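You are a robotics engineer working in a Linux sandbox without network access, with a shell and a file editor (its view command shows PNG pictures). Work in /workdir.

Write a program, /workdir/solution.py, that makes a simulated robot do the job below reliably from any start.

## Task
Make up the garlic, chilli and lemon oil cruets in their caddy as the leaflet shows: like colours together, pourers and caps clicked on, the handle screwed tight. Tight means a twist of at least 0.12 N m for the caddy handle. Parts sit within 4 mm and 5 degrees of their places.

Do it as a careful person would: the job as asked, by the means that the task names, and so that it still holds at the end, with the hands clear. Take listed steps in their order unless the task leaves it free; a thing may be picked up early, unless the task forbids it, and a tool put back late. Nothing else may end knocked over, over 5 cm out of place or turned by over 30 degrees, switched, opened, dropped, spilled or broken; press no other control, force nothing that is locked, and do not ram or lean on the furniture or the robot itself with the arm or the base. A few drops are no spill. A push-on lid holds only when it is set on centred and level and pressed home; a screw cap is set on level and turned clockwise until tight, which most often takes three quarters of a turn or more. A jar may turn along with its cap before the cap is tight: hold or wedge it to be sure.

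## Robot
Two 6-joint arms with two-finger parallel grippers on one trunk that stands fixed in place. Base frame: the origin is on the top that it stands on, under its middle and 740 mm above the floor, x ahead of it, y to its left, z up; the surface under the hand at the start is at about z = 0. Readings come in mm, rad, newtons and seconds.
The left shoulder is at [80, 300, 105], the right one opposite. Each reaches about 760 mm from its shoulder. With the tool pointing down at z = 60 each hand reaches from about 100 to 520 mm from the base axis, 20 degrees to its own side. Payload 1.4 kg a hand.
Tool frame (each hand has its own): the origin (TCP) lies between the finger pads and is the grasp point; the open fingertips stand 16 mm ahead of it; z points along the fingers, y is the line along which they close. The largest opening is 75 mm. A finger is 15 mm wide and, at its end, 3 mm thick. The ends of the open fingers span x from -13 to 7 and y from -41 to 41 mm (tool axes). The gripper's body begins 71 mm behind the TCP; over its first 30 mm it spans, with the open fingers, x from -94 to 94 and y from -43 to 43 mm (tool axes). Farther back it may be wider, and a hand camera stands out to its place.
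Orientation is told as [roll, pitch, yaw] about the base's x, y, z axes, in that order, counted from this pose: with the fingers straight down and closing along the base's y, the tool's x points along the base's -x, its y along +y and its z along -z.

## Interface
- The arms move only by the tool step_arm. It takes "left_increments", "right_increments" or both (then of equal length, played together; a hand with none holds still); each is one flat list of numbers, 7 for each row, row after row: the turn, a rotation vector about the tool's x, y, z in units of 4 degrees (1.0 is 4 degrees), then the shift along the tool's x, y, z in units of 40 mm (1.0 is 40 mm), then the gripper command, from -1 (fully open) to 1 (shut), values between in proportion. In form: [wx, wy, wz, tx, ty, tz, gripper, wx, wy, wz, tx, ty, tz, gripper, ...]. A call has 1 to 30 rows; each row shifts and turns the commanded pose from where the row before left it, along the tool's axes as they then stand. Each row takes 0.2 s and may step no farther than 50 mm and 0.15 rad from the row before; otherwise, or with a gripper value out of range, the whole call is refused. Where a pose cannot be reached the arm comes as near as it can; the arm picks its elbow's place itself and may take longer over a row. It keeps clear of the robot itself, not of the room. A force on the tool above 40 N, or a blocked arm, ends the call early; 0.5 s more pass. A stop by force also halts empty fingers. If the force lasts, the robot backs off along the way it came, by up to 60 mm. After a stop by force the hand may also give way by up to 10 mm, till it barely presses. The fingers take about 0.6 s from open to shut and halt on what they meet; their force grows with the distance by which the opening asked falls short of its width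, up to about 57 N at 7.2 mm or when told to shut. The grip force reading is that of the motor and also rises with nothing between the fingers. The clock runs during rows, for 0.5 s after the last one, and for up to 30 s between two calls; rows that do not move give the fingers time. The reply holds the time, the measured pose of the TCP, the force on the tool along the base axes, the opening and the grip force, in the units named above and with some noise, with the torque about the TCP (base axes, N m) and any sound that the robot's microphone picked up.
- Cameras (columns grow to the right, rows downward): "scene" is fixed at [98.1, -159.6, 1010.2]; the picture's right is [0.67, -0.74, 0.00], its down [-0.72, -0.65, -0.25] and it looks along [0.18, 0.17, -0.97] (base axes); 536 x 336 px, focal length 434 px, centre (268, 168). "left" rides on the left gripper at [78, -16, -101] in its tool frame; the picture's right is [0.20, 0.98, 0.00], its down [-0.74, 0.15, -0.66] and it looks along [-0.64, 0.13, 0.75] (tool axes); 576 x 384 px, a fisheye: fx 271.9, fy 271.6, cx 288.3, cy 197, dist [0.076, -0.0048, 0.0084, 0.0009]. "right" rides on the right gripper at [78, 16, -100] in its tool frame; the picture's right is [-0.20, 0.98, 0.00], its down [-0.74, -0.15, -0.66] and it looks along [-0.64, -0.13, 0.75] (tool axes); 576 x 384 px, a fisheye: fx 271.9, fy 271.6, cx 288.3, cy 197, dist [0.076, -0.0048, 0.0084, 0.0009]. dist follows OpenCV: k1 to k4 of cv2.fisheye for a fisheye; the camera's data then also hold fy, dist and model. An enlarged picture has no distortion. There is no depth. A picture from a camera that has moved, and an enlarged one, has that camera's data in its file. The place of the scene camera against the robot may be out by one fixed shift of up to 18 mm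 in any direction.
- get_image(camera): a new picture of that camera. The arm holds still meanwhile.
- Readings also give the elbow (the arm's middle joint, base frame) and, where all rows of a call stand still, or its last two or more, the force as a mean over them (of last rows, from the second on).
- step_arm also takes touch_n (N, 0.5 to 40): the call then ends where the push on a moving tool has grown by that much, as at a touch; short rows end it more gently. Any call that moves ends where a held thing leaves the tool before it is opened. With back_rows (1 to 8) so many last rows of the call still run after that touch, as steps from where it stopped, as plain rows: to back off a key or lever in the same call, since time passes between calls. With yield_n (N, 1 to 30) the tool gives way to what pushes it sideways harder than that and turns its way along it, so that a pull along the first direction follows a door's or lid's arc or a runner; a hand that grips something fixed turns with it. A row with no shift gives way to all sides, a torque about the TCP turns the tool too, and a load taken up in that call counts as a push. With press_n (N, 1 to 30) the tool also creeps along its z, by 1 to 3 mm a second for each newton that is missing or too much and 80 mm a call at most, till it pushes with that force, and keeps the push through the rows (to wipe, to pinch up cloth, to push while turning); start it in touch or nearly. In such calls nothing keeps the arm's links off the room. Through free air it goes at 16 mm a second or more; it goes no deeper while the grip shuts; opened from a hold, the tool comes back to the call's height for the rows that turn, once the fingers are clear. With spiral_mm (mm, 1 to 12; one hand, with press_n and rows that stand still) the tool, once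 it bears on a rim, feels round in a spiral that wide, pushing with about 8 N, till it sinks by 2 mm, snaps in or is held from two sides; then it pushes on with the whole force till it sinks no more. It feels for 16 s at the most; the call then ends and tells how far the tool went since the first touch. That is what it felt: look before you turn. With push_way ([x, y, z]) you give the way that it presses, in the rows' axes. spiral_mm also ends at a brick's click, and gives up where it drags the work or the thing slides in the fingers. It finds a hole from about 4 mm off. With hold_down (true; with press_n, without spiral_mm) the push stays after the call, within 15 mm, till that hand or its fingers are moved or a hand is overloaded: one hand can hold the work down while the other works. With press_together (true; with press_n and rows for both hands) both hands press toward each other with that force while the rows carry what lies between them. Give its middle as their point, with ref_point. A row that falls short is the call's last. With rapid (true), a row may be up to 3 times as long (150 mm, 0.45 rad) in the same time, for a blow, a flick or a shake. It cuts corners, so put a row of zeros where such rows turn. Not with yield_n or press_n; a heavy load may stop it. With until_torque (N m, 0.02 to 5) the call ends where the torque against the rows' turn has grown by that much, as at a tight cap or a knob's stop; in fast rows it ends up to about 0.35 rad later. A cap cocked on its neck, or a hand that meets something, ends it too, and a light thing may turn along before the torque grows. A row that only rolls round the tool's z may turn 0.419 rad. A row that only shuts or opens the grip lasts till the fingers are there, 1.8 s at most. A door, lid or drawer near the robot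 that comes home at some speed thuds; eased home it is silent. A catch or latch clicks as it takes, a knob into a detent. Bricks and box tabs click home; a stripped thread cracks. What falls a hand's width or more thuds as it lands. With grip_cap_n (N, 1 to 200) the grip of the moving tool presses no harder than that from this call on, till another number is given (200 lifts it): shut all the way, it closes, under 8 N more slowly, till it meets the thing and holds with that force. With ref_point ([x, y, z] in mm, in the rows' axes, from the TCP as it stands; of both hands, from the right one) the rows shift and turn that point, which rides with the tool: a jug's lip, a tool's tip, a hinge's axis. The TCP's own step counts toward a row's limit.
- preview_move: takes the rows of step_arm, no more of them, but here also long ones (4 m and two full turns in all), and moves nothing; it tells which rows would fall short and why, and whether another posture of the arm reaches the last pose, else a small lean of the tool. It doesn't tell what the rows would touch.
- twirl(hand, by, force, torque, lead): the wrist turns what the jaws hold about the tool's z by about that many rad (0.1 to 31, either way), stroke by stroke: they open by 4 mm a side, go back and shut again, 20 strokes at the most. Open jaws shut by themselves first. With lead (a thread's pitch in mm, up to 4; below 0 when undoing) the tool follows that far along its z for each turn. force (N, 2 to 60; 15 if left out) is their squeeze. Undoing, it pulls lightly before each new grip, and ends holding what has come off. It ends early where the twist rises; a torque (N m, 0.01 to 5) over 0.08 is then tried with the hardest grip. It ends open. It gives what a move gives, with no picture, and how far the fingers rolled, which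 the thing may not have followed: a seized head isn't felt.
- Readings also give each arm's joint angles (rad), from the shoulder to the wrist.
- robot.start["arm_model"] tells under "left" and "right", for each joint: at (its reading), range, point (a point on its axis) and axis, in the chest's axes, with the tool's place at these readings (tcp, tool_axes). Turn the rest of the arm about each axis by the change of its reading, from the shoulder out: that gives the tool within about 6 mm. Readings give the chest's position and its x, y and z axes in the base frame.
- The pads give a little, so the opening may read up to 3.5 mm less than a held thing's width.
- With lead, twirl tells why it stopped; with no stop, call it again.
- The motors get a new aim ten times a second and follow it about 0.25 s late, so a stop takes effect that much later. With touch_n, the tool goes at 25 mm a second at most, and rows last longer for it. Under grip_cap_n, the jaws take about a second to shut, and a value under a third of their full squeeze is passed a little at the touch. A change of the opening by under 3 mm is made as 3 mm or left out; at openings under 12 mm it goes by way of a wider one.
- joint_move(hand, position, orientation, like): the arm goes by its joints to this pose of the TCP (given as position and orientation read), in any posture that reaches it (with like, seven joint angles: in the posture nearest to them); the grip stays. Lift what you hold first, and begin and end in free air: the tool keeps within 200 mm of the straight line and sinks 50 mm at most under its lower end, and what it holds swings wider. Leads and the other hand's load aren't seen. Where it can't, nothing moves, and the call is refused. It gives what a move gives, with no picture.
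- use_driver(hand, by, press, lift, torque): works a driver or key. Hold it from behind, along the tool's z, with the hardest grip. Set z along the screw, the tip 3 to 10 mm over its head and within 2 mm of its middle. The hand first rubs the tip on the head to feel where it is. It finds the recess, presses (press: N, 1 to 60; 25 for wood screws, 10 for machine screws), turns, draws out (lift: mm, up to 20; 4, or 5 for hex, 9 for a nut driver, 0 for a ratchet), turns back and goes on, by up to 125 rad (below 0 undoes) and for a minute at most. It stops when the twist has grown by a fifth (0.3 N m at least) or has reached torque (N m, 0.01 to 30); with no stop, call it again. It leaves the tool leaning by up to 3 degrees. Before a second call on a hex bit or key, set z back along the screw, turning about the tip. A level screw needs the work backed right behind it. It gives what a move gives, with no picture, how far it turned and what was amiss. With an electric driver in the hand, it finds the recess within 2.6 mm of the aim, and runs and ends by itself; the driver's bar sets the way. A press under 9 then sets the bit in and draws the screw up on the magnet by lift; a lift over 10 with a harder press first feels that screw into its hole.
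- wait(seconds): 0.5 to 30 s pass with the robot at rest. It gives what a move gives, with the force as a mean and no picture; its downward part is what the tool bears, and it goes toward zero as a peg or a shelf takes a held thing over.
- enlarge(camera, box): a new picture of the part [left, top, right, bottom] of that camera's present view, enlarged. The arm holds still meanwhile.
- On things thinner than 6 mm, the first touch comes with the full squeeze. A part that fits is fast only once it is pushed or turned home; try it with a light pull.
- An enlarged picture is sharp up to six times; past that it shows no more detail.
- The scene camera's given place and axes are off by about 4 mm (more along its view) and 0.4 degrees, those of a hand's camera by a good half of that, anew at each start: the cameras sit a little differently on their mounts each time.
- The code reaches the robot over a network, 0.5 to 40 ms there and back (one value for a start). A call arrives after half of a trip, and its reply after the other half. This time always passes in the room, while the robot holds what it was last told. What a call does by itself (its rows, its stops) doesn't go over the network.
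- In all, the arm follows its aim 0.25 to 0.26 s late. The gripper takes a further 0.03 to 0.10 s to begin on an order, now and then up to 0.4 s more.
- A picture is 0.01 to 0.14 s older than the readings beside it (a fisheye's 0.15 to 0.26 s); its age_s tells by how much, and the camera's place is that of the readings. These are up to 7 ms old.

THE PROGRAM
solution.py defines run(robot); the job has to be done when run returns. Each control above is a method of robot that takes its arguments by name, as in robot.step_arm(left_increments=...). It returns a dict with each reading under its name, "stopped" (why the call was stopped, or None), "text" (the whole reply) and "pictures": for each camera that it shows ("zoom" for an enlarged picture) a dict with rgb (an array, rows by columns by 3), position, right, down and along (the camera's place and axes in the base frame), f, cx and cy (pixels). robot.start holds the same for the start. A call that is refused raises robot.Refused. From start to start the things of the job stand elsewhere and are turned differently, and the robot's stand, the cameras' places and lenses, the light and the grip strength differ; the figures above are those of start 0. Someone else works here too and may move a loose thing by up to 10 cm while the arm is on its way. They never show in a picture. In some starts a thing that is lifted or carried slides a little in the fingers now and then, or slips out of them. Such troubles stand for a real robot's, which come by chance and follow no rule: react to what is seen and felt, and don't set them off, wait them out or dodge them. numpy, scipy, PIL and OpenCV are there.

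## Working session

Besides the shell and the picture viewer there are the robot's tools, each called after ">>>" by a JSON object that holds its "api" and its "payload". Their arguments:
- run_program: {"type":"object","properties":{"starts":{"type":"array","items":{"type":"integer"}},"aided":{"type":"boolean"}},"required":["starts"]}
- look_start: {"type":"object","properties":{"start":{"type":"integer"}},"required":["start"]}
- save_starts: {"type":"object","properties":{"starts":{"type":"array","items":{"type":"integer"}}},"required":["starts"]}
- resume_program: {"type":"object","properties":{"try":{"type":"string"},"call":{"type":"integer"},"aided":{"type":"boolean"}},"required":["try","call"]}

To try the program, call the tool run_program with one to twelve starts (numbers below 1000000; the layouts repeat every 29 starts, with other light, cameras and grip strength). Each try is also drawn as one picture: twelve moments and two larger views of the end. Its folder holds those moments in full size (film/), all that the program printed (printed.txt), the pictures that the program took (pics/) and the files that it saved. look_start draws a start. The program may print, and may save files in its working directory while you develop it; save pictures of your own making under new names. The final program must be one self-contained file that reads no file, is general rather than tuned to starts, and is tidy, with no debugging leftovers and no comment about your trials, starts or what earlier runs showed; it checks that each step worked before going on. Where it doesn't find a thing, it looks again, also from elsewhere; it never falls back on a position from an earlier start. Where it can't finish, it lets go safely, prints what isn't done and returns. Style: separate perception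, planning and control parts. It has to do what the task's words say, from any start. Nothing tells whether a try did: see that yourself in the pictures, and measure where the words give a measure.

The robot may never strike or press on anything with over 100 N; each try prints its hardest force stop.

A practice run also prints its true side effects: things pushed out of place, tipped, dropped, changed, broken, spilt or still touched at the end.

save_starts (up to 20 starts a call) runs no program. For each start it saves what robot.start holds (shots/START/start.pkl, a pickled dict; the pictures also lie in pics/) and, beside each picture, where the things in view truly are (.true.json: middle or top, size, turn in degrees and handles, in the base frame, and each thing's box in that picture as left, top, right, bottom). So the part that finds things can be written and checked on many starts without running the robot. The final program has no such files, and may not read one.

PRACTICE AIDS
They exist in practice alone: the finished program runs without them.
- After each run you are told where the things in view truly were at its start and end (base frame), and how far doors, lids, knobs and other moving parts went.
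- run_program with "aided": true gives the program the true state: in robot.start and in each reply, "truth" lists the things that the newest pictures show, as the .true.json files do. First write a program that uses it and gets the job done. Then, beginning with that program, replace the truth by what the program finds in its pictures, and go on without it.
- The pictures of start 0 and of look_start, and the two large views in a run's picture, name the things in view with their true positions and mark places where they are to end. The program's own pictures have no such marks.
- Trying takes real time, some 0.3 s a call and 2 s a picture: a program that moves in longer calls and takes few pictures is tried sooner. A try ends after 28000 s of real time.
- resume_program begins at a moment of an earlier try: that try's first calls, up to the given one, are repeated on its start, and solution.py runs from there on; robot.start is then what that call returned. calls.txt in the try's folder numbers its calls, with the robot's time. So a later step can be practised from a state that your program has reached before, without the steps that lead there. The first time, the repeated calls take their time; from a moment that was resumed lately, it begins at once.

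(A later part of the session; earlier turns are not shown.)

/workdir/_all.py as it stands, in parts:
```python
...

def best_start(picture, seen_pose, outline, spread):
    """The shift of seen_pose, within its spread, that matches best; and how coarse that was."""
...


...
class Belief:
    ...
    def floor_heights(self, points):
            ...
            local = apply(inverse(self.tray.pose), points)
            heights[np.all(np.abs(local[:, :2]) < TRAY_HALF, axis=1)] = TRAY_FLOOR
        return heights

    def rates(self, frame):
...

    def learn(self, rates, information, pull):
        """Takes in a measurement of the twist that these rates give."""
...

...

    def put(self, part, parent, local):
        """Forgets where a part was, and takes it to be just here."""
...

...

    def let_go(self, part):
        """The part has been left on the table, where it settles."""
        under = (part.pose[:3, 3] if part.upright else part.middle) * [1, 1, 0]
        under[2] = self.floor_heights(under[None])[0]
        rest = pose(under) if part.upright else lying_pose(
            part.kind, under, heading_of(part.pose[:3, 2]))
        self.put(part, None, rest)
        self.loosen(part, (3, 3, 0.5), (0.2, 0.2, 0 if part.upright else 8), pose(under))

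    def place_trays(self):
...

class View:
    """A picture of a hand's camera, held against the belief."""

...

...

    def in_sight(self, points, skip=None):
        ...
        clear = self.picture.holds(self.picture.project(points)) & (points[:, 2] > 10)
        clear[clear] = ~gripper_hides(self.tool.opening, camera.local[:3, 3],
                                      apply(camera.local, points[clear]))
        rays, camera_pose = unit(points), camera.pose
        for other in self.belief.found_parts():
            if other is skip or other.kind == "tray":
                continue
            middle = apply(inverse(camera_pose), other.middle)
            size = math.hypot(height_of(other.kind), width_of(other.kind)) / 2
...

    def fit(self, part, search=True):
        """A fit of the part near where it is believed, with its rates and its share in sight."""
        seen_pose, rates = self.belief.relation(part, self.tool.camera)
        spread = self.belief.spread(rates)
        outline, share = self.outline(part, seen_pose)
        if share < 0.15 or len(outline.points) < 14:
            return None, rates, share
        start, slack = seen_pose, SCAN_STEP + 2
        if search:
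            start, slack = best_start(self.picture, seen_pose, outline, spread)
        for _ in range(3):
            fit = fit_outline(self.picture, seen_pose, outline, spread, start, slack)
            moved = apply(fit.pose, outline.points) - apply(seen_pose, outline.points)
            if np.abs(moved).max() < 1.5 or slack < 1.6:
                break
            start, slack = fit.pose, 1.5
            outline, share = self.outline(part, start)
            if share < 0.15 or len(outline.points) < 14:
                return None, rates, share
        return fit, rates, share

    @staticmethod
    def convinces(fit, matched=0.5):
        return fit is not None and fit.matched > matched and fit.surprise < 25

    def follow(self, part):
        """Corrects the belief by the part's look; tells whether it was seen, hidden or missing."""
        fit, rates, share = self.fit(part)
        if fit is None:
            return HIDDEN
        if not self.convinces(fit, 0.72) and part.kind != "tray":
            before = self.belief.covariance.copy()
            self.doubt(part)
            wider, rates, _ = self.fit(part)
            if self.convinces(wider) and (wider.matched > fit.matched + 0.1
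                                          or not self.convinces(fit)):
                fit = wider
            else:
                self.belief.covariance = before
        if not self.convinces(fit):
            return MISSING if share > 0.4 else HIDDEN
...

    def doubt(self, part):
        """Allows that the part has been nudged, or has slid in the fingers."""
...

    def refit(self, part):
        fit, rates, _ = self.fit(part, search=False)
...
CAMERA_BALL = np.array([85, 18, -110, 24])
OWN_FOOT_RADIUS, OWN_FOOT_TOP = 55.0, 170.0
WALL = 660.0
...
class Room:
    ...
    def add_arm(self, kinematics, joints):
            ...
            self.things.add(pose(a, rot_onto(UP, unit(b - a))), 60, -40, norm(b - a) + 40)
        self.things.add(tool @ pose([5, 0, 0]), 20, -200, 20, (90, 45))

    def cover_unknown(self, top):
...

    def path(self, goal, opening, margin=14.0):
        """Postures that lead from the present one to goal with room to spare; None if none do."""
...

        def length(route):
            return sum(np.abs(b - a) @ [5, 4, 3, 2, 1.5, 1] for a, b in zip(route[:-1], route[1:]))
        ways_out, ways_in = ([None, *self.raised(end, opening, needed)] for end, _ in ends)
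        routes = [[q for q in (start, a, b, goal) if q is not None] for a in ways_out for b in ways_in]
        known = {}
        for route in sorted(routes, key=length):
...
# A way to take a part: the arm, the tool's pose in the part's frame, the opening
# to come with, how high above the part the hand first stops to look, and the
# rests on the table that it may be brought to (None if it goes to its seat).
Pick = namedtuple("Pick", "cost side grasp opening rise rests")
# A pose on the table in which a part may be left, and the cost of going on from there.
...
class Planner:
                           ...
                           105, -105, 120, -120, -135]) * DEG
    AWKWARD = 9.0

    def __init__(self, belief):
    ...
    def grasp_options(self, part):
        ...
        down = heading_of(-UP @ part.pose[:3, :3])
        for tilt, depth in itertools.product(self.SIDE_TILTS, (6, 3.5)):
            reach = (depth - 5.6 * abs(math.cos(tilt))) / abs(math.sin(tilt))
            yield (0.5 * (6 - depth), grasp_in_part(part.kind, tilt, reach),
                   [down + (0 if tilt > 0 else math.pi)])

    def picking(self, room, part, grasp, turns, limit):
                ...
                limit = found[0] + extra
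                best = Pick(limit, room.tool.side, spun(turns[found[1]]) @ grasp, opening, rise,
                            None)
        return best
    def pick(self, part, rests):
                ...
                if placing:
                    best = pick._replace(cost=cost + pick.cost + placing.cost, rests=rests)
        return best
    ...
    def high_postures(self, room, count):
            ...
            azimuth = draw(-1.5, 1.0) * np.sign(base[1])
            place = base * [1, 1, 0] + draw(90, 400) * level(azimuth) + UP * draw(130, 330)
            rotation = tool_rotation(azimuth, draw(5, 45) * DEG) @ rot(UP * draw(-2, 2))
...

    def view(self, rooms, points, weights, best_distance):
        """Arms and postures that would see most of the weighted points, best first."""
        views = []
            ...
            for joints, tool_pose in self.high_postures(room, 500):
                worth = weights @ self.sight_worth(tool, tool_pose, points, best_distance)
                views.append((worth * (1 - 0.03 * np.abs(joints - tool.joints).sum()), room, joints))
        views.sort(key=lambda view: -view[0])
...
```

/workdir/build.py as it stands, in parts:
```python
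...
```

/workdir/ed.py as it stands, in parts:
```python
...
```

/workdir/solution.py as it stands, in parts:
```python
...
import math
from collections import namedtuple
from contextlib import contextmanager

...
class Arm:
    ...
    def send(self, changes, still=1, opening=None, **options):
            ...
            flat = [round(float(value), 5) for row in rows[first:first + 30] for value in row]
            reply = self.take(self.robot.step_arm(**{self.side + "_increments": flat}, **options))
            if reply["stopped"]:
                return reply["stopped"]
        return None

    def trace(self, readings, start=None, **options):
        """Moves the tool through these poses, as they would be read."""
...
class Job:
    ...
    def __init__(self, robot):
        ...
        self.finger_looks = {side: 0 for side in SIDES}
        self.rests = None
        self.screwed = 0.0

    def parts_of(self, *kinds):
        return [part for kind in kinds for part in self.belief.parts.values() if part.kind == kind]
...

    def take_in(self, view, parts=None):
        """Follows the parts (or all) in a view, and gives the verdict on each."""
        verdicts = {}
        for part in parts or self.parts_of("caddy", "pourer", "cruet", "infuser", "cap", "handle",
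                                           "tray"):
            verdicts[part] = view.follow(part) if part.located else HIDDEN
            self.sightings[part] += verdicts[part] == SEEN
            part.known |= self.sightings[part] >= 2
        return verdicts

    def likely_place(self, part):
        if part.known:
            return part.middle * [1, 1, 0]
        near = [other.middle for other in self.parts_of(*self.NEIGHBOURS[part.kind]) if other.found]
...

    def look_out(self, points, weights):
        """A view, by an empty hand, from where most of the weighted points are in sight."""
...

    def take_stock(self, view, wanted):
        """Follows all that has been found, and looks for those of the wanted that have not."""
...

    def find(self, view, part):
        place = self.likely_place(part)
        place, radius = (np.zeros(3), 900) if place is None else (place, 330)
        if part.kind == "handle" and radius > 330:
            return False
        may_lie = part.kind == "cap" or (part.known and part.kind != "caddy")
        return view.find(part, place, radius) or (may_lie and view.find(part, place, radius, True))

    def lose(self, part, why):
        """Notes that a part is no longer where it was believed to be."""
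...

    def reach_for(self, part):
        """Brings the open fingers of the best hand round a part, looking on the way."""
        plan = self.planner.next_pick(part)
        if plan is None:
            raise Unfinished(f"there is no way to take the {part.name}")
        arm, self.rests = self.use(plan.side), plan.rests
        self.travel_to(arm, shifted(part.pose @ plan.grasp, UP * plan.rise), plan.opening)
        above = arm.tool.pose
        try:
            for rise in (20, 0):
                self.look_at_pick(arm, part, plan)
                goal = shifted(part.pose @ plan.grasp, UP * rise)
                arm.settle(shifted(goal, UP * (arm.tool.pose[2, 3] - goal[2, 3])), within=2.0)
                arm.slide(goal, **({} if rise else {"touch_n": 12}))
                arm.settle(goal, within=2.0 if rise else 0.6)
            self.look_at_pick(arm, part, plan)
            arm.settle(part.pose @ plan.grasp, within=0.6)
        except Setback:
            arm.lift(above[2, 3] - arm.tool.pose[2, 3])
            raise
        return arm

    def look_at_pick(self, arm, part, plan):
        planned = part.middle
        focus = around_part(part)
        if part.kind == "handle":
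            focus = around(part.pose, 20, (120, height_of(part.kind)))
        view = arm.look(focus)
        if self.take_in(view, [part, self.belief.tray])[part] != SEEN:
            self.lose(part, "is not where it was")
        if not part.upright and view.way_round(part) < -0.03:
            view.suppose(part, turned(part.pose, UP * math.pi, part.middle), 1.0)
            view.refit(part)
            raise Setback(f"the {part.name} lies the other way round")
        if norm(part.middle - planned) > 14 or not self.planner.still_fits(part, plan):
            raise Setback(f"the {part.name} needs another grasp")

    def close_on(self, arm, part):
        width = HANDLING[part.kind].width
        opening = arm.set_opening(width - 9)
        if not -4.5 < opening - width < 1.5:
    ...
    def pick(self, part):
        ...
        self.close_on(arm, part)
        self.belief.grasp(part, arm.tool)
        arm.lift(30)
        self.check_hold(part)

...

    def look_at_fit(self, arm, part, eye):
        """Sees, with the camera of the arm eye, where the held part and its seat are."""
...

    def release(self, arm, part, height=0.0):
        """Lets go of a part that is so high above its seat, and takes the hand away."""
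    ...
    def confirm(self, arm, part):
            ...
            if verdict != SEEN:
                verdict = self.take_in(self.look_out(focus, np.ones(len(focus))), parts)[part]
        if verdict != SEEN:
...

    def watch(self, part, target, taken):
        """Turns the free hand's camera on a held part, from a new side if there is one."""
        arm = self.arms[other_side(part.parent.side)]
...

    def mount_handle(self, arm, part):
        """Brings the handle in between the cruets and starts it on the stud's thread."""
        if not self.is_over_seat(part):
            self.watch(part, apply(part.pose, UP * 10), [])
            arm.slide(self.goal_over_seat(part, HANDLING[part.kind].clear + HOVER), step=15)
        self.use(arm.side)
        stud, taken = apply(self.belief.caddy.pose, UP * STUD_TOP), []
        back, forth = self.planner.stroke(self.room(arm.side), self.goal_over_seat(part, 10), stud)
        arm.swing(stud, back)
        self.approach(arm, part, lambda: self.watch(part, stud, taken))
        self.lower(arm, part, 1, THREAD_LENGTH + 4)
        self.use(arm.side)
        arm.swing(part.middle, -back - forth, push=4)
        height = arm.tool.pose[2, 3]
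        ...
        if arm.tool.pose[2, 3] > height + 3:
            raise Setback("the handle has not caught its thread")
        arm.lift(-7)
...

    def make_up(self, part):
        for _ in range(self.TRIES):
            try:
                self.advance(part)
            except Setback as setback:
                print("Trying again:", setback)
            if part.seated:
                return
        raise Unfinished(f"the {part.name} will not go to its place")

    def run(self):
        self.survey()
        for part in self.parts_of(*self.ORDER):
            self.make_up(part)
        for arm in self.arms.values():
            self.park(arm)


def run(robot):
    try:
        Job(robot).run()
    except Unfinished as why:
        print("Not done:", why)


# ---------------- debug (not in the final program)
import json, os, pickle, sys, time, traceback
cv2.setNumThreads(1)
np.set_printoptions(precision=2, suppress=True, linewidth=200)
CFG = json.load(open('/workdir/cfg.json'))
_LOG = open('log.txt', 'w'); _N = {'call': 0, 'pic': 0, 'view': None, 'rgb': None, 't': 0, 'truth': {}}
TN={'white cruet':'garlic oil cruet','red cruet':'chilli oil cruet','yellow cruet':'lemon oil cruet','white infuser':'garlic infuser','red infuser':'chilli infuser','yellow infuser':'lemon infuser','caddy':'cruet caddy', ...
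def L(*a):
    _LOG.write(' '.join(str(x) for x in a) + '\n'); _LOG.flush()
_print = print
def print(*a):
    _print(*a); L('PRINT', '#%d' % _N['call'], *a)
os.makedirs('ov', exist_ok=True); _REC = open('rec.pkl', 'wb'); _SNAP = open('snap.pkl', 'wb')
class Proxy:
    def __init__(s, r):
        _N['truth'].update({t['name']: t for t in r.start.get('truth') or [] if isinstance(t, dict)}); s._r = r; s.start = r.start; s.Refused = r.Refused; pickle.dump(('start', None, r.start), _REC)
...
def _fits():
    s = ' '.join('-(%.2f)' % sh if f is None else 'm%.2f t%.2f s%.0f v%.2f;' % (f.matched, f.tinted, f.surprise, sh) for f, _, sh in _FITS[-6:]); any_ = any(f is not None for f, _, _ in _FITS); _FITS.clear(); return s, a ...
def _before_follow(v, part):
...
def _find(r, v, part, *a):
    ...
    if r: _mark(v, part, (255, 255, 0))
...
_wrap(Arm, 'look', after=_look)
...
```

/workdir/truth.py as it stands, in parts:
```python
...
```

```bash
cd /workdir && cp -r src src_bak4 && cat > e1.py <<'EOF'
from ed import *
# ---------- b: several starts
cut('b','def best_start(',None,'''def likely_starts(picture, seen_pose, outline, spread):
    """The shifts of seen_pose, within its spread, that match best.

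    Also tells how coarse they are and how widely they were sought, in mm.
    """
    middle = outline.points.mean(axis=0)
    carry = seen_pose[:3, :3] @ adjoint(pose(-middle))[:3]
    variances, axes = np.linalg.eigh(carry @ spread @ carry.T)
    sigmas = np.sqrt(np.maximum(variances, 1e-6))
    scale = pixels_per_mm(picture, seen_pose, outline)
    rates = picture.pixel_rates(apply(seen_pose, outline.points[::4])) @ axes
    seen_sigmas = sigmas * np.sqrt((rates ** 2).sum(axis=1).mean(axis=0)) / scale
    if seen_sigmas.max() < 0.6:
        return [seen_pose], 1.8, seen_sigmas.max()
    step = max(0.8, 1 / scale)
    while np.prod(2 * np.round(3 * seen_sigmas / step) + 1) > 2500:
        step *= 1.2
    counts = np.round(3 * seen_sigmas / step).astype(int)
    cells = np.array(list(itertools.product(*(np.arange(-n, n + 1) for n in counts))))
    grid = cells * step / seen_sigmas
    shifts = (grid * sigmas) @ axes.T
    sparse = subset(outline, slice(None, None, 1 + len(outline.points) // 150))
    scores = shift_scores(picture, seen_pose, sparse, shifts, step) - 0.01 * (grid ** 2).sum(axis=1)
    starts, least = [], scores.max() - 0.2
    while len(starts) < 4 and scores.max() > least:
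        best = scores.argmax()
        starts.append(shifted(seen_pose, shifts[best]))
        scores[np.linalg.norm(cells - cells[best], axis=1) * step < 2 + 2 * step] = -math.inf
    return starts, 1.5 + step, seen_sigmas.max()
''')
# ---------- d
sub('d','''        clear[clear] = ~gripper_hides(self.tool.opening, camera.local[:3, 3],
                                      apply(camera.local, points[clear]))
        rays, camera_pose = unit(points), camera.pose
''','''        rays, camera_pose = unit(points), camera.pose
        for tool in self.belief.tools.values():
            into = inverse(tool.pose) @ camera_pose
            clear[clear] = ~gripper_hides(tool.opening, into[:3, 3], apply(into, points[clear]))
''')
cut('d','    def fit(self, part','    def doubt(self','''    def fit(self, part, search=True):
        """Draws the part's outline onto the picture, near where it is believed to be."""
        seen_pose, rates = self.belief.relation(part, self.tool.camera)
        spread = self.belief.spread(rates)
        outline, share = self.outline(part, seen_pose)
        if share < 0.15 or len(outline.points) < 14:
            return None
        starts, slack, breadth = [seen_pose], SCAN_STEP + 2, 0.0
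        if search:
            starts, slack, breadth = likely_starts(self.picture, seen_pose, outline, spread)
        sightings = [self.fit_from(part, seen_pose, spread, start, slack) for start in starts]
        sightings = [Sighting(*each, rates, breadth) for each in sightings if each]
        return max(sightings, key=lambda each: each.merit, default=None)

    def fit_from(self, part, seen_pose, spread, start, slack):
        """The fit that a search from the pose start ends in, and the share of it in sight."""
        for _ in range(3):
            outline, share = self.outline(part, start)
            if share < 0.15 or len(outline.points) < 14:
                return None
            fit = fit_outline(self.picture, seen_pose, outline, spread, start, slack)
            moved = apply(fit.pose, outline.points) - apply(start, outline.points)
            if np.abs(moved).max() < 1.5:
                break
            start, slack = fit.pose, 1.5
        return fit, share

    def follow(self, part):
        """Corrects the belief by the part's look; tells whether it was seen, hidden or missing."""
        sighting = self.fit(part)
        if sighting is None:
            return HIDDEN
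        if sighting.merit < 0.7 and part.kind != "tray":
            before = self.belief.covariance.copy()
            self.doubt(part)
            wider = self.fit(part)
            if wider and wider.convinces and (wider.merit > sighting.merit + 0.1
                                              or not sighting.convinces):
                sighting = wider
            else:
                self.belief.covariance = before
        if not sighting.convinces:
            return MISSING if sighting.share > 0.4 and sighting.merit < 0.5 else HIDDEN
        self.belief.learn(sighting.rates, sighting.fit.information, sighting.fit.pull)
        return SEEN

''')
sub('d','''class View:
''','''class Sighting(namedtuple("Sighting", "fit share rates breadth")):
    """A part's fit, the share of it in sight, its rates, and how widely it was sought."""

    @property
    def merit(self):
        return self.fit.matched - 0.003 * self.fit.surprise

    @property
    def convinces(self):
        """The wider the search, the more of the part has to match."""
        wide = ramp(self.breadth, 1, 4)
        return (self.fit.matched > 0.5 + 0.15 * wide and self.share > 0.15 + 0.15 * wide
                and self.fit.surprise < 25)


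class View:
''')
sub('d','''        fit = fit_outline(self.picture, seen_pose, outline, spread,
                          *best_start(self.picture, seen_pose, outline, spread))
        if self.convinces(fit, 0.7):
''','''        starts, slack, _ = likely_starts(self.picture, seen_pose, outline, spread)
        fit = fit_outline(self.picture, seen_pose, outline, spread, starts[0], slack)
        if fit.matched > 0.7 and fit.surprise < 25:
''')
cut('d','    def refit(self',None,'''    def try_out(self, part, guess, floor_doubt):
        """The sighting of a part that rests about in this pose; the belief stays as it is."""
        before = part.parent, part.local, self.belief.covariance.copy()
        self.suppose(part, guess, floor_doubt)
        sighting = self.fit(part, search=False)
        part.parent, part.local, self.belief.covariance = before
        return sighting

    def adopt(self, part, guess, floor_doubt):
        """Takes a part to rest about in this pose, and corrects that by its look."""
        self.suppose(part, guess, floor_doubt)
        sighting = self.fit(part, search=False)
        self.belief.learn(sighting.rates, sighting.fit.information, sighting.fit.pull)

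    def way_round(self, part):
        """By how much a lying part matches better as it is believed to lie than end for end."""
        sightings = [self.try_out(part, guess, 1.0)
                     for guess in (part.pose, turned(part.pose, UP * math.pi, part.middle))]
        return sightings[0].fit.matched - sightings[1].fit.matched if all(sightings) else 0.0

    def find(self, part, around, radius):
        """Looks for a part within radius of a place; tells whether it is found now."""
        may_lie = part.kind == "cap" or (part.known and part.kind != "caddy")
        spots, results = self.spots(around, radius), []
        for lying in (False, True)[:1 + may_lie]:
            spots[:, 2], floor_doubt = TRAY_FLOOR * (part.kind != "caddy"), 0.3
            if may_lie and (lying or part.known):
                spots[:, 2], floor_doubt = TRAY_FLOOR / 2, 2.0
            for guess in self.guesses(part, spots, lying):
                sighting = self.try_out(part, guess, floor_doubt)
                if sighting and sighting.merit > 0.63 and sighting.fit.tinted > 0.35 \\
                        and sighting.share > 0.5:
                    merit = sighting.merit * min(1, sighting.fit.tinted + 0.3)
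                    results.append((merit * sighting.share ** 0.25, guess, floor_doubt))
            if results and max(merit for merit, _, _ in results) > 0.9:
                break
        if results:
            self.adopt(part, *max(results, key=lambda result: result[0])[1:])
            part.found = True
        return part.found
''')
# ---------- c
sub('c','''    def learn(self, rates''','''    def doubt_of(self, rates, point, axes=3):
        """The widest sigma, along the first so many axes, of a point that moves at these rates."""
        return math.sqrt(np.linalg.eigvalsh(self.spread(adjoint(pose(-point))[:axes] @ rates)).max())

    def doubt_of_reach(self, tool, joints, part):
        """How far the lasting errors of an arm may put its tool off a part, in a posture."""
        rates = -self.rates(part)
        terms = tool.error_terms(joints)
        terms[:, -6:] = 0
        rates[:, tool.span] += tool.kinematics.joint_twists(joints) @ terms
        return self.doubt_of(rates, tool.kinematics.chain(joints)[0][:3, 3])

    def doubt_of_fit(self, part):
        """How far, sideways, a part's foot may be from where it is believed over its seat."""
        rates = self.rates(part) - self.rates(self.seat_of(part)[0])
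        return self.doubt_of(rates, part.pose[:3, 3], 2)

    def learn(self, rates''')
sub('c','''    def put(self, part, parent''','''    def doubt_arm(self, tool):
        """Allows that the arm's errors have been misjudged."""
        self.covariance[tool.span, tool.span] += np.diag((0.15 * tool.SIGMAS) ** 2)

    def put(self, part, parent''')
sub('c','''    def let_go(self, part):
        """The part has been left on the table, where it settles."""
        under = (part.pose[:3, 3] if part.upright else part.middle) * [1, 1, 0]
        under[2] = self.floor_heights(under[None])[0]
        rest = pose(under) if part.upright else lying_pose(
            part.kind, under, heading_of(part.pose[:3, 2]))
        self.put(part, None, rest)
        self.loosen(part, (3, 3, 0.5), (0.2, 0.2, 0 if part.upright else 8), pose(under))
''','''    def resting_pose(self, part):
        """The pose in which a part would rest on the top under it."""
        under = (part.pose[:3, 3] if part.upright else part.middle) * [1, 1, 0]
        under[2] = self.floor_heights(under[None])[0]
        if part.upright:
            return pose(under)
        return lying_pose(part.kind, under, heading_of(part.pose[:3, 2]))

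    def let_go(self, part):
        """The part has been left on the table, where it settles."""
        self.put(part, None, self.resting_pose(part))
        self.loosen(part, (3, 3, 0.5), (0.2, 0.2, 0 if part.upright else 8), pose(part.middle))

    def rest_on_floor(self, part):
        """Takes in that a loose part rests on the top under it, where that top is known."""
        if not 100 < norm((part.middle - self.cruet_tray)[:2]) < CRUET_TRAY_RADIUS:
            self.require(part, None, self.resting_pose(part), (1e3, 1e3, 0.5), 1e3,
                         pose(part.middle))
''')
sub('c','''            heights[np.all(np.abs(local[:, :2]) < TRAY_HALF, axis=1)] = TRAY_FLOOR
''','''            heights[np.all(np.abs(local[:, :2]) < TRAY_HALF, axis=1)] = TRAY_FLOOR
            heights[np.hypot(*(points - self.cruet_tray)[:, :2].T) < 125] = TRAY_FLOOR
''')
# ---------- e
sub('e','''        self.things.add(tool @ pose([5, 0, 0]), 20, -200, 20, (90, 45))
''','''        for x, half, foot, top in HAND_BOXES:
            self.things.add(tool @ pose([x, 0, 0]), 10, foot, top, half)
''')
sub('e','''OWN_FOOT_RADIUS, OWN''','''HAND_BOXES = [(-8, (8, 32), -12, 20), (-30, (30, 50), -60, -12), (-40, (48, 58), -90, -55),
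              (-44, (30, 30), -205, -90), (50, (55, 36), -140, -82)]
OWN_FOOT_RADIUS, OWN''')
cut('e','    def path(self, goal','        def length(route)','''    def path(self, goal, opening):
        """Postures that lead from the present one to goal, as roomily as can be; None if none do."""
        routes = (self.route(goal, opening, *room) for room in ((14, 0.12), (10, 0.04), (5, 0)))
        return next(filter(None, routes), None)

    def route(self, goal, opening, margin, widening):
        """A way to goal that keeps a margin, or widens toward that from the gaps at its ends."""
        start = self.tool.joints
        ends = [(self.kinematics.chain(q)[0], self.gap(q, opening)) for q in (start, goal)]

        def needed(joints):
            here = self.kinematics.chain(joints)[0][:3, 3]
            return min(margin, *(gap - 1.5 + max(widening * distance, 0.1 * distance - 8)
                                 for distance, gap in ((norm(here - end[:3, 3]), gap)
                                                       for end, gap in ends)))

''')
sub('e','''        routes = [[q for q in (start, a, b, goal) if q is not None] for a in ways_out for b in ways_in]
''','''        routes = [[q for q in (start, a, middle, b, goal) if q is not None]
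                  for middle in (None, parking_joints(self.kinematics))
                  for a in ways_out for b in ways_in]
''')
sub('e','''# to come with, how high above the part the hand first stops to look, and the
# rests on the table that it may be brought to (None if it goes to its seat).
Pick = namedtuple("Pick", "cost side grasp opening rise rests")''','''# to come with, how high above the part the hand first stops to look, the rests
# on the table that it may be brought to (None if it goes to its seat), and the
# tool's pose over that place.
Pick = namedtuple("Pick", "cost side grasp opening rise rests end", defaults=(None, None))''')
sub('e','''                best = Pick(limit, room.tool.side, spun(turns[found[1]]) @ grasp, opening, rise,
                            None)''','''                best = Pick(limit, room.tool.side, spun(turns[found[1]]) @ grasp, opening, rise)''')
sub('e','''                    best = pick._replace(cost=cost + pick.cost + placing.cost, rests=rests)''','''                    best = pick._replace(cost=cost + pick.cost + placing.cost, rests=rests,
                                         end=placing.way[-1])''')
sub('e','''        for tilt, depth in itertools.product(self.SIDE_TILTS, (6, 3.5)):
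            reach = (depth - 5.6 * abs(math.cos(tilt))) / abs(math.sin(tilt))
            yield (0.5 * (6 - depth), grasp_in_part(part.kind, tilt, reach),
                   [down + (0 if tilt > 0 else math.pi)])''','''        for (cost, depth, along), tilt in itertools.product(self.SIDE_HOLDS, self.SIDE_TILTS):
            reach = (depth - 5.6 * abs(math.cos(tilt))) / abs(math.sin(tilt))
            yield (cost, shifted(grasp_in_part(part.kind, tilt, reach), UP * along),
                   [down + (0 if tilt > 0 else math.pi)])''')
sub('e','''    AWKWARD = 9.0
''','''    SIDE_HOLDS = [(0, 6, 0), (1.2, 3.5, 0), (1.5, 6, 4), (2.7, 3.5, 4), (5, 2, 4)]
    AWKWARD = 9.0
''')
sub('e','''            place = base * [1, 1, 0] + draw(90, 400)''','''            place = base * [1, 1, 0] + draw(90, 450)''')
sub('e','''    def view(self, rooms, points, weights, best_distance):
        """Arms and postures that would see most of the weighted points, best first."""''','''    def view(self, rooms, points, weights, like=None):
        """Arms and postures that would see most of the weighted points, best first.

        Postures near the one given as like are much preferred.
        """''')
sub('e','''                worth = weights @ self.sight_worth(tool, tool_pose, points, best_distance)
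                views.append(''','''                worth = weights @ self.sight_worth(tool, tool_pose, points, 330)
                if like is not None:
                    worth *= math.exp(-np.abs(joints - like) @ [1.5, 1.5, 1, 1, 0.7, 0.5])
                views.append(''')
EOF
python3 e1.py
```

```text
(no output)
```

```bash
cd /workdir && cat > e2.py <<'EOF'
from ed import *
cut('e','        routes = (self.route(goal','        def length(route)','''        routes = (self.route(goal, opening, *room) for room in ((14, 0), (10, 40), (6, 90)))
        return next(filter(None, routes), None)

    def route(self, goal, opening, margin, grace):
        """A way to goal whose gaps widen to the margin, from so far beyond its ends on."""
        start = self.tool.joints
        ends = [(self.kinematics.chain(q)[0], self.gap(q, opening)) for q in (start, goal)]

        def needed(joints):
            here = self.kinematics.chain(joints)[0][:3, 3]
            return min(margin, *(gap - 1.5 + 0.12 * max(0, norm(here - end[:3, 3]) - grace)
                                 for end, gap in ends))

''')
sub('f','''            reply = self.take(self.robot.step_arm(**{self.side + "_increments": flat}, **options))
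''','''            try:
                reply = self.take(self.robot.step_arm(**{self.side + "_increments": flat},
                                                      **options))
            except self.robot.Refused as refusal:
                raise Setback(f"a move was refused: {refusal}") from None
''')
sub('a','from contextlib import contextmanager','from contextlib import contextmanager, suppress')
sub('g','''        self.rests = None
        self.screwed = 0.0
''','''        self.rests = None
        self.misfits = 0
        self.screwed = 0.0
''')
cut('g','    def take_in(self','    def likely_place','''    def take_in(self, view, parts=None):
        """Follows the parts (or all, the vivid ones first) in a view; gives the verdict on each."""
        if parts is None:
            parts = self.parts_of("caddy", "pourer", "infuser", "cruet", "cap", "handle", "tray")
            parts.sort(key=lambda part: part.colour <= WHITE and part.kind != "caddy")
        verdicts = {}
        for part in parts:
            verdicts[part] = view.follow(part) if part.located else HIDDEN
            self.sightings[part] += verdicts[part] == SEEN
            part.known |= self.sightings[part] >= 2
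        return verdicts

''')
cut('g','    def look_out(self','    def take_stock','''    def look_out(self, points, weights=None, sides=SIDES, like=None):
        """A view, by an empty hand, from where most of the weighted points are in sight."""
        weights = np.ones(len(points)) if weights is None else weights
        rooms = [self.room(side) for side in sides
                 if self.belief.held_by(self.belief.tools[side]) is None]
        for room, joints in itertools.islice(self.planner.view(rooms, points, weights, like), 12):
            try:
                arm = self.use(room.tool.side)
                self.travel(arm, joints, MAX_OPENING)
            except Setback:
                continue
            view = arm.look()
            if self.finger_looks[arm.side] < 3:
                self.finger_looks[arm.side] += view.follow_fingers()
            return view
        raise Unfinished("there is no place to look from")

    def get_bearings(self, arm, tool, part):
        """Looks about from postures like that of a tool pose, till the arm is sure enough in it."""
        joints = arm.tool.kinematics.solve(tool)
        marks = np.array([other.middle for other in self.belief.found_parts()
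                          if other.colour > WHITE or other.kind == "caddy"])
        weights = 1 / (100 + np.linalg.norm(marks - part.middle, axis=1)) ** 2
        for _ in range(4):
            if self.belief.doubt_of_reach(arm.tool, joints, part) > 3:
                self.take_in(self.look_out(marks, weights, [arm.side], joints))

''')
cut('g','    def find(self, view','    def lose(self','''    def find(self, view, part):
        place = self.likely_place(part)
        if place is None:
            return part.kind != "handle" and view.find(part, np.zeros(3), 900)
        return view.find(part, place, 330)

''')
cut('g','    def reach_for(self','    def close_on','''    def reach_for(self, part):
        """Brings the open fingers of the best hand round a part, looking on the way."""
        if part.parent is None and not (part.upright and part.kind in ("infuser", "handle")):
            self.belief.rest_on_floor(part)
        plan = self.planner.next_pick(part)
        if plan is None:
            raise Unfinished(f"there is no way to take the {part.name}")
        arm, self.rests = self.use(plan.side), plan.rests
        if plan.rests is None:
            self.get_bearings(arm, plan.end, self.belief.caddy)
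        self.get_bearings(arm, part.pose @ plan.grasp, part)
        self.travel_to(arm, shifted(part.pose @ plan.grasp, UP * plan.rise), plan.opening)
        self.take_in(arm.look())
        above = arm.tool.pose
        try:
            for rise in (20, 0):
                self.look_at_pick(arm, part, plan)
                goal = shifted(part.pose @ plan.grasp, UP * rise)
                arm.settle(shifted(goal, UP * (arm.tool.pose[2, 3] - goal[2, 3])), within=2.0)
                arm.slide(goal, **({} if rise else {"touch_n": 12}))
                arm.settle(goal, within=2.0 if rise else 0.6)
            self.look_at_pick(arm, part, plan)
            arm.settle(part.pose @ plan.grasp, within=0.6)
        except Setback:
            self.belief.doubt_arm(arm.tool)
            arm.lift(above[2, 3] - arm.tool.pose[2, 3])
            raise
        return arm

    def look_at_pick(self, arm, part, plan):
        focus = around_part(part)
        if part.kind == "handle":
            focus = around(part.pose, 20, (120, height_of(part.kind)))
        view = arm.look(focus)
        if self.take_in(view, [part, self.belief.tray])[part] != SEEN:
            self.lose(part, "is not where it was")
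        if not part.upright and view.way_round(part) < -0.03:
            view.adopt(part, turned(part.pose, UP * math.pi, part.middle), 1.0)
            raise Setback(f"the {part.name} lies the other way round")
        if not self.planner.still_fits(part, plan):
            raise Setback(f"the {part.name} needs another grasp")

''')
sub('g','''        self.belief.grasp(part, arm.tool)
''','''        self.belief.grasp(part, arm.tool)
        self.misfits = 0
''')
cut('g','    def look_at_fit(self','    def release(self','''    def look_at_fit(self, part, eye):
        """Sees, with the camera of the arm eye, where the held part and its seat are."""
        handling, supports = HANDLING[part.kind], self.supports_of(part)
        radius = width_of(part.kind) / 2 + 6
        focus = np.vstack([around(self.belief.seat_pose(part), max(radius, 28), handling.sight),
                           around(part.pose, radius, (0, min(100, height_of(part.kind))))])
        verdicts = self.take_in(eye.look(focus), [*supports, part])
        of_supports = [verdicts[support] for support in supports]
        if MISSING in of_supports and SEEN not in of_supports:
            self.lose(self.belief.caddy, "is not where it was")

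    def watch(self, part, target, taken):
        """Turns the free hand's camera on a held part, from a new side; None if it cannot."""
        arm = self.arms[other_side(part.parent.side)]
        room, sight = self.room(arm.side), self.room(arm.side, [part, self.belief.caddy])
        for joints in itertools.islice(self.planner.close_view(room, sight, target, taken), 6):
            try:
                self.travel(arm, joints, MAX_OPENING)
            except Setback:
                continue
            taken.append(unit(arm.tool.camera.pose[:3, 3] - target))
            self.take_in(arm.look())
            return arm
        return None

    def approach(self, arm, part):
        """Comes down to just above where the fit gets close, looking on the way.

        The free hand looks too where the holding hand sees too little, or after a misfit.
        """
        handling, taken = HANDLING[part.kind], []
        mouth = apply(self.belief.seat_pose(part), UP * handling.entry)
        for height, doubt in ((handling.clear + 7, 1.0), (handling.entry + 4, 0.65)):
            arm.settle(self.goal_over_seat(part, height), part.pose[:3, 3], 1.0)
            self.check_hold(part)
            self.belief.loosen(part, (0.15, 0.02, 0.15), (0.05, 0.3, 0.05), arm.tool.pose)
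            for eye in (arm, self.arms[other_side(arm.side)])[:1 + bool(taken)]:
                self.look_at_fit(part, eye)
            while len(taken) < 3 and (self.belief.doubt_of_fit(part) > doubt
                                      or len(taken) < self.misfits):
                eye = self.watch(part, mouth, taken)
                if eye is None:
                    break
                self.look_at_fit(part, eye)
        self.use(arm.side)
        arm.settle(self.goal_over_seat(part, handling.entry + 2), part.pose[:3, 3], 0.5)

    def lower(self, arm, part, to):
        """Lowers a part in small steps, keeping it centred, till it is there or rests."""
        entry, aim = HANDLING[part.kind].entry, self.off_seat(part)[2]
        while aim > to:
            aim = max(to, aim - (3.5 if aim > entry - 9 else 14))
            arm.slide(self.goal_over_seat(part, aim), step=8)
            before = self.off_seat(part)[2]
            if before > aim + 2.5:
                arm.press(part.middle, 6)
                aim = self.off_seat(part)[2]
                if aim > before - 1.5:
                    break
        if self.off_seat(part)[2] > 0.65 * entry:
            self.misfit(arm, part, "did not go in")

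    def misfit(self, arm, part, why):
        """Notes that the part and its seat were not where they were believed to be."""
        self.misfits += 1
        self.belief.doubt_arm(arm.tool)
        self.belief.loosen(part, (1, 0.1, 1), (0.2, 2, 0.2), arm.tool.pose)
        raise Setback(f"the {part.name} {why}")

    def insert(self, arm, part):
        push, clicks = HANDLING[part.kind].push, arm.clicks
        self.approach(arm, part)
        self.lower(arm, part, 0.5 if push else -2)
        if push and arm.clicks == clicks:
            arm.press(part.middle, push)
        if push and arm.clicks == clicks:
            self.misfit(arm, part, "did not click")
        self.belief.let_drift(arm.tool, 0.5)
        self.release(arm, part)
        self.confirm(arm, part)

''')
sub('g','self.look_out(focus, np.ones(len(focus)))','self.look_out(focus)')
cut('g','    def watch(self, part, target, taken):\n        """Turns the free hand\'s camera on a held part, from a new side if','        arm.swing(part.middle, -back','''    def mount_handle(self, arm, part):
        """Brings the handle in between the cruets and starts it on the stud's thread."""
        if not self.is_over_seat(part):
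            self.watch(part, apply(part.pose, UP * 10), [])
            self.use(arm.side)
            arm.slide(self.goal_over_seat(part, HANDLING[part.kind].clear + HOVER), step=15)
        stud = apply(self.belief.caddy.pose, UP * STUD_TOP)
        back, forth = self.planner.stroke(self.room(arm.side), self.goal_over_seat(part, 10), stud)
        arm.swing(stud, back)
        self.approach(arm, part)
        self.lower(arm, part, 1)
''')
sub('g','''            raise Setback("the handle has not caught its thread")''','''            self.misfit(arm, part, "has not caught its thread")''')
cut('g','    def make_up(self',None,'''    def make_up(self, part):
        for _ in range(self.TRIES):
            if part.seated:
                return
            try:
                self.advance(part)
            except Setback as setback:
                print("Trying again:", setback)
        if not part.seated:
            raise Unfinished(f"the {part.name} will not go to its place")

    def inspect(self):
        """Looks the caddy over from several sides; tells whether nothing has left its place."""
        unseen, misses = self.parts_of("cruet", "pourer", "cap", "handle"), Counter()
        for _ in range(4):
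            if unseen:
                verdicts = self.take_in(self.look_out(np.array([part.middle for part in unseen])))
                unseen = [part for part in unseen if verdicts[part] != SEEN]
                misses.update(part for part in unseen if verdicts[part] == MISSING)
        gone = [part for part in unseen if misses[part] >= 3]
        for part in gone:
            with suppress(Setback):
                self.lose(part, "has left its place")
        return not gone

    def run(self):
        self.survey()
        for _ in range(3):
            for part in self.parts_of(*self.ORDER):
                self.make_up(part)
            if self.inspect():
                return
        raise Unfinished("parts do not stay in their places")

    def clear_hands(self):
        """Puts down whatever is still held, and takes both arms out of the way."""
        for arm in self.arms.values():
            part = self.belief.held_by(arm.tool)
            if part is not None:
                with suppress(Setback, Unfinished):
                    self.rests = self.planner.any_rests(part)
                    self.carry(part)
                arm.set_opening(min(MAX_OPENING, max(arm.asked, arm.tool.opening + 12)))
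                if part.held:
                    self.belief.attach(part, None)
            with suppress(Setback):
                self.park(arm)


def run(robot):
    job = Job(robot)
    try:
        job.run()
    except (Unfinished, Setback) as why:
        left = [part.name for part in job.parts_of(*job.ORDER) if not part.seated]
        print(f"Stopped, since {why}. Not done:", ", ".join(left))
    job.clear_hands()
''')
sub('a','from collections import namedtuple','from collections import Counter, namedtuple')
sub('z',"s = ' '.join('-(%.2f)' % sh if f is None else 'm%.2f t%.2f s%.0f v%.2f;' % (f.matched, f.tinted, f.surprise, sh) for f, _, sh in _FITS[-6:]); any_ = any(f is not None for f, _, _ in _FITS)",
 "s = ' '.join('-' if f is None else 'm%.2f t%.1f s%.0f v%.2f b%.1f;' % (f.fit.matched, f.fit.tinted, f.fit.surprise, f.share, f.breadth) for f in _FITS[-3:]); any_ = any(f is not None for f in _FITS)")
sub('z',"L('    FIND', part.name, a[2:], r, s, part.middle.round(1) if r else '')","L('    FIND', part.name, r, s, (part.middle.round(1), 'lean %.0f' % (lean_of(part.pose) / DEG)) if r else '')")
sub('z',"_wrap(Job, 'look_at_fit', after=lambda r, job, arm, part, e: _rel(job, part))","_wrap(Job, 'look_at_fit', after=lambda r, job, part, e: _rel(job, part))\n_wrap(Belief, 'doubt_of_reach', after=lambda r, b, t, j, p: _N.get('dr') != round(r, 2) and (_N.update(dr=round(r, 2)), L('    REACH', t.side, p.name, '%.1f' % r)))")
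sub('z',"'sig', np.sqrt(np.diag(job.belief.spread(H)))[:3])","'sig', np.sqrt(np.diag(job.belief.spread(H)))[:3], 'true', _true_rel(part, sup))")
sub('z',"def _rel(job, part):","""def _true_rel(part, sup):
    a, b = (_N['truth'].get(TN.get(p.name)) for p in (part, sup))
    return np.array(a['centre']) - b['centre'] if a and b else ''
def _rel(job, part):""")
sub('z',"""    _mk = Job.make_up; Job.make_up = lambda job, part: None if part.seated else _mk(job, part)
""","")
sub('z',"job.__dict__.update(old.__dict__)","job.misfits = 0; job.__dict__.update(old.__dict__)")
EOF
python3 e2.py && python3 build.py && python3 -c "import ast;ast.parse(open('solution.py').read())" && time python3 t2.py "[22,28,5]"
```

```text
22 16s wcr:r20/0 rcr:l20/0 ycr:l20/0 win:r40/3 rin:r30/2 yin:r35/2 wpo:r20/0 rpo:r15/0 ypo:r20/0 wca:r25/0 rca:r20/0 yca:r-50/6>[ 250. -479.] l6 yca:r25/0 hha:l40/1 str[52. 32.]
28 15s wcr:l20/0 rcr:l20/0 ycr:l20/0 win:r30/2 rin:r30/2 yin:r30/2 wpo:r20/0 rpo:r15/0 ypo:r15/0 wca:l20/0 rca:r20/0 yca:r55/2>[340.  15.] l6 yca:r20/0 hha:l30/0 str[20. 60.]
5 12s wcr:l20/0 rcr:l20/0 ycr:l20/0 win:r50/3 rin:l30/2 yin:l40/3 wpo:l25/1 rpo:r25/1 ypo:l20/0 wca:l25/0 rca:l20/0 yca:r55/3>[200.  75.] l6 yca:l25/0 hha:l35/0 str[72. 40.]
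real	0m44.126s
user	0m44.373s
sys	0m0.092s
```

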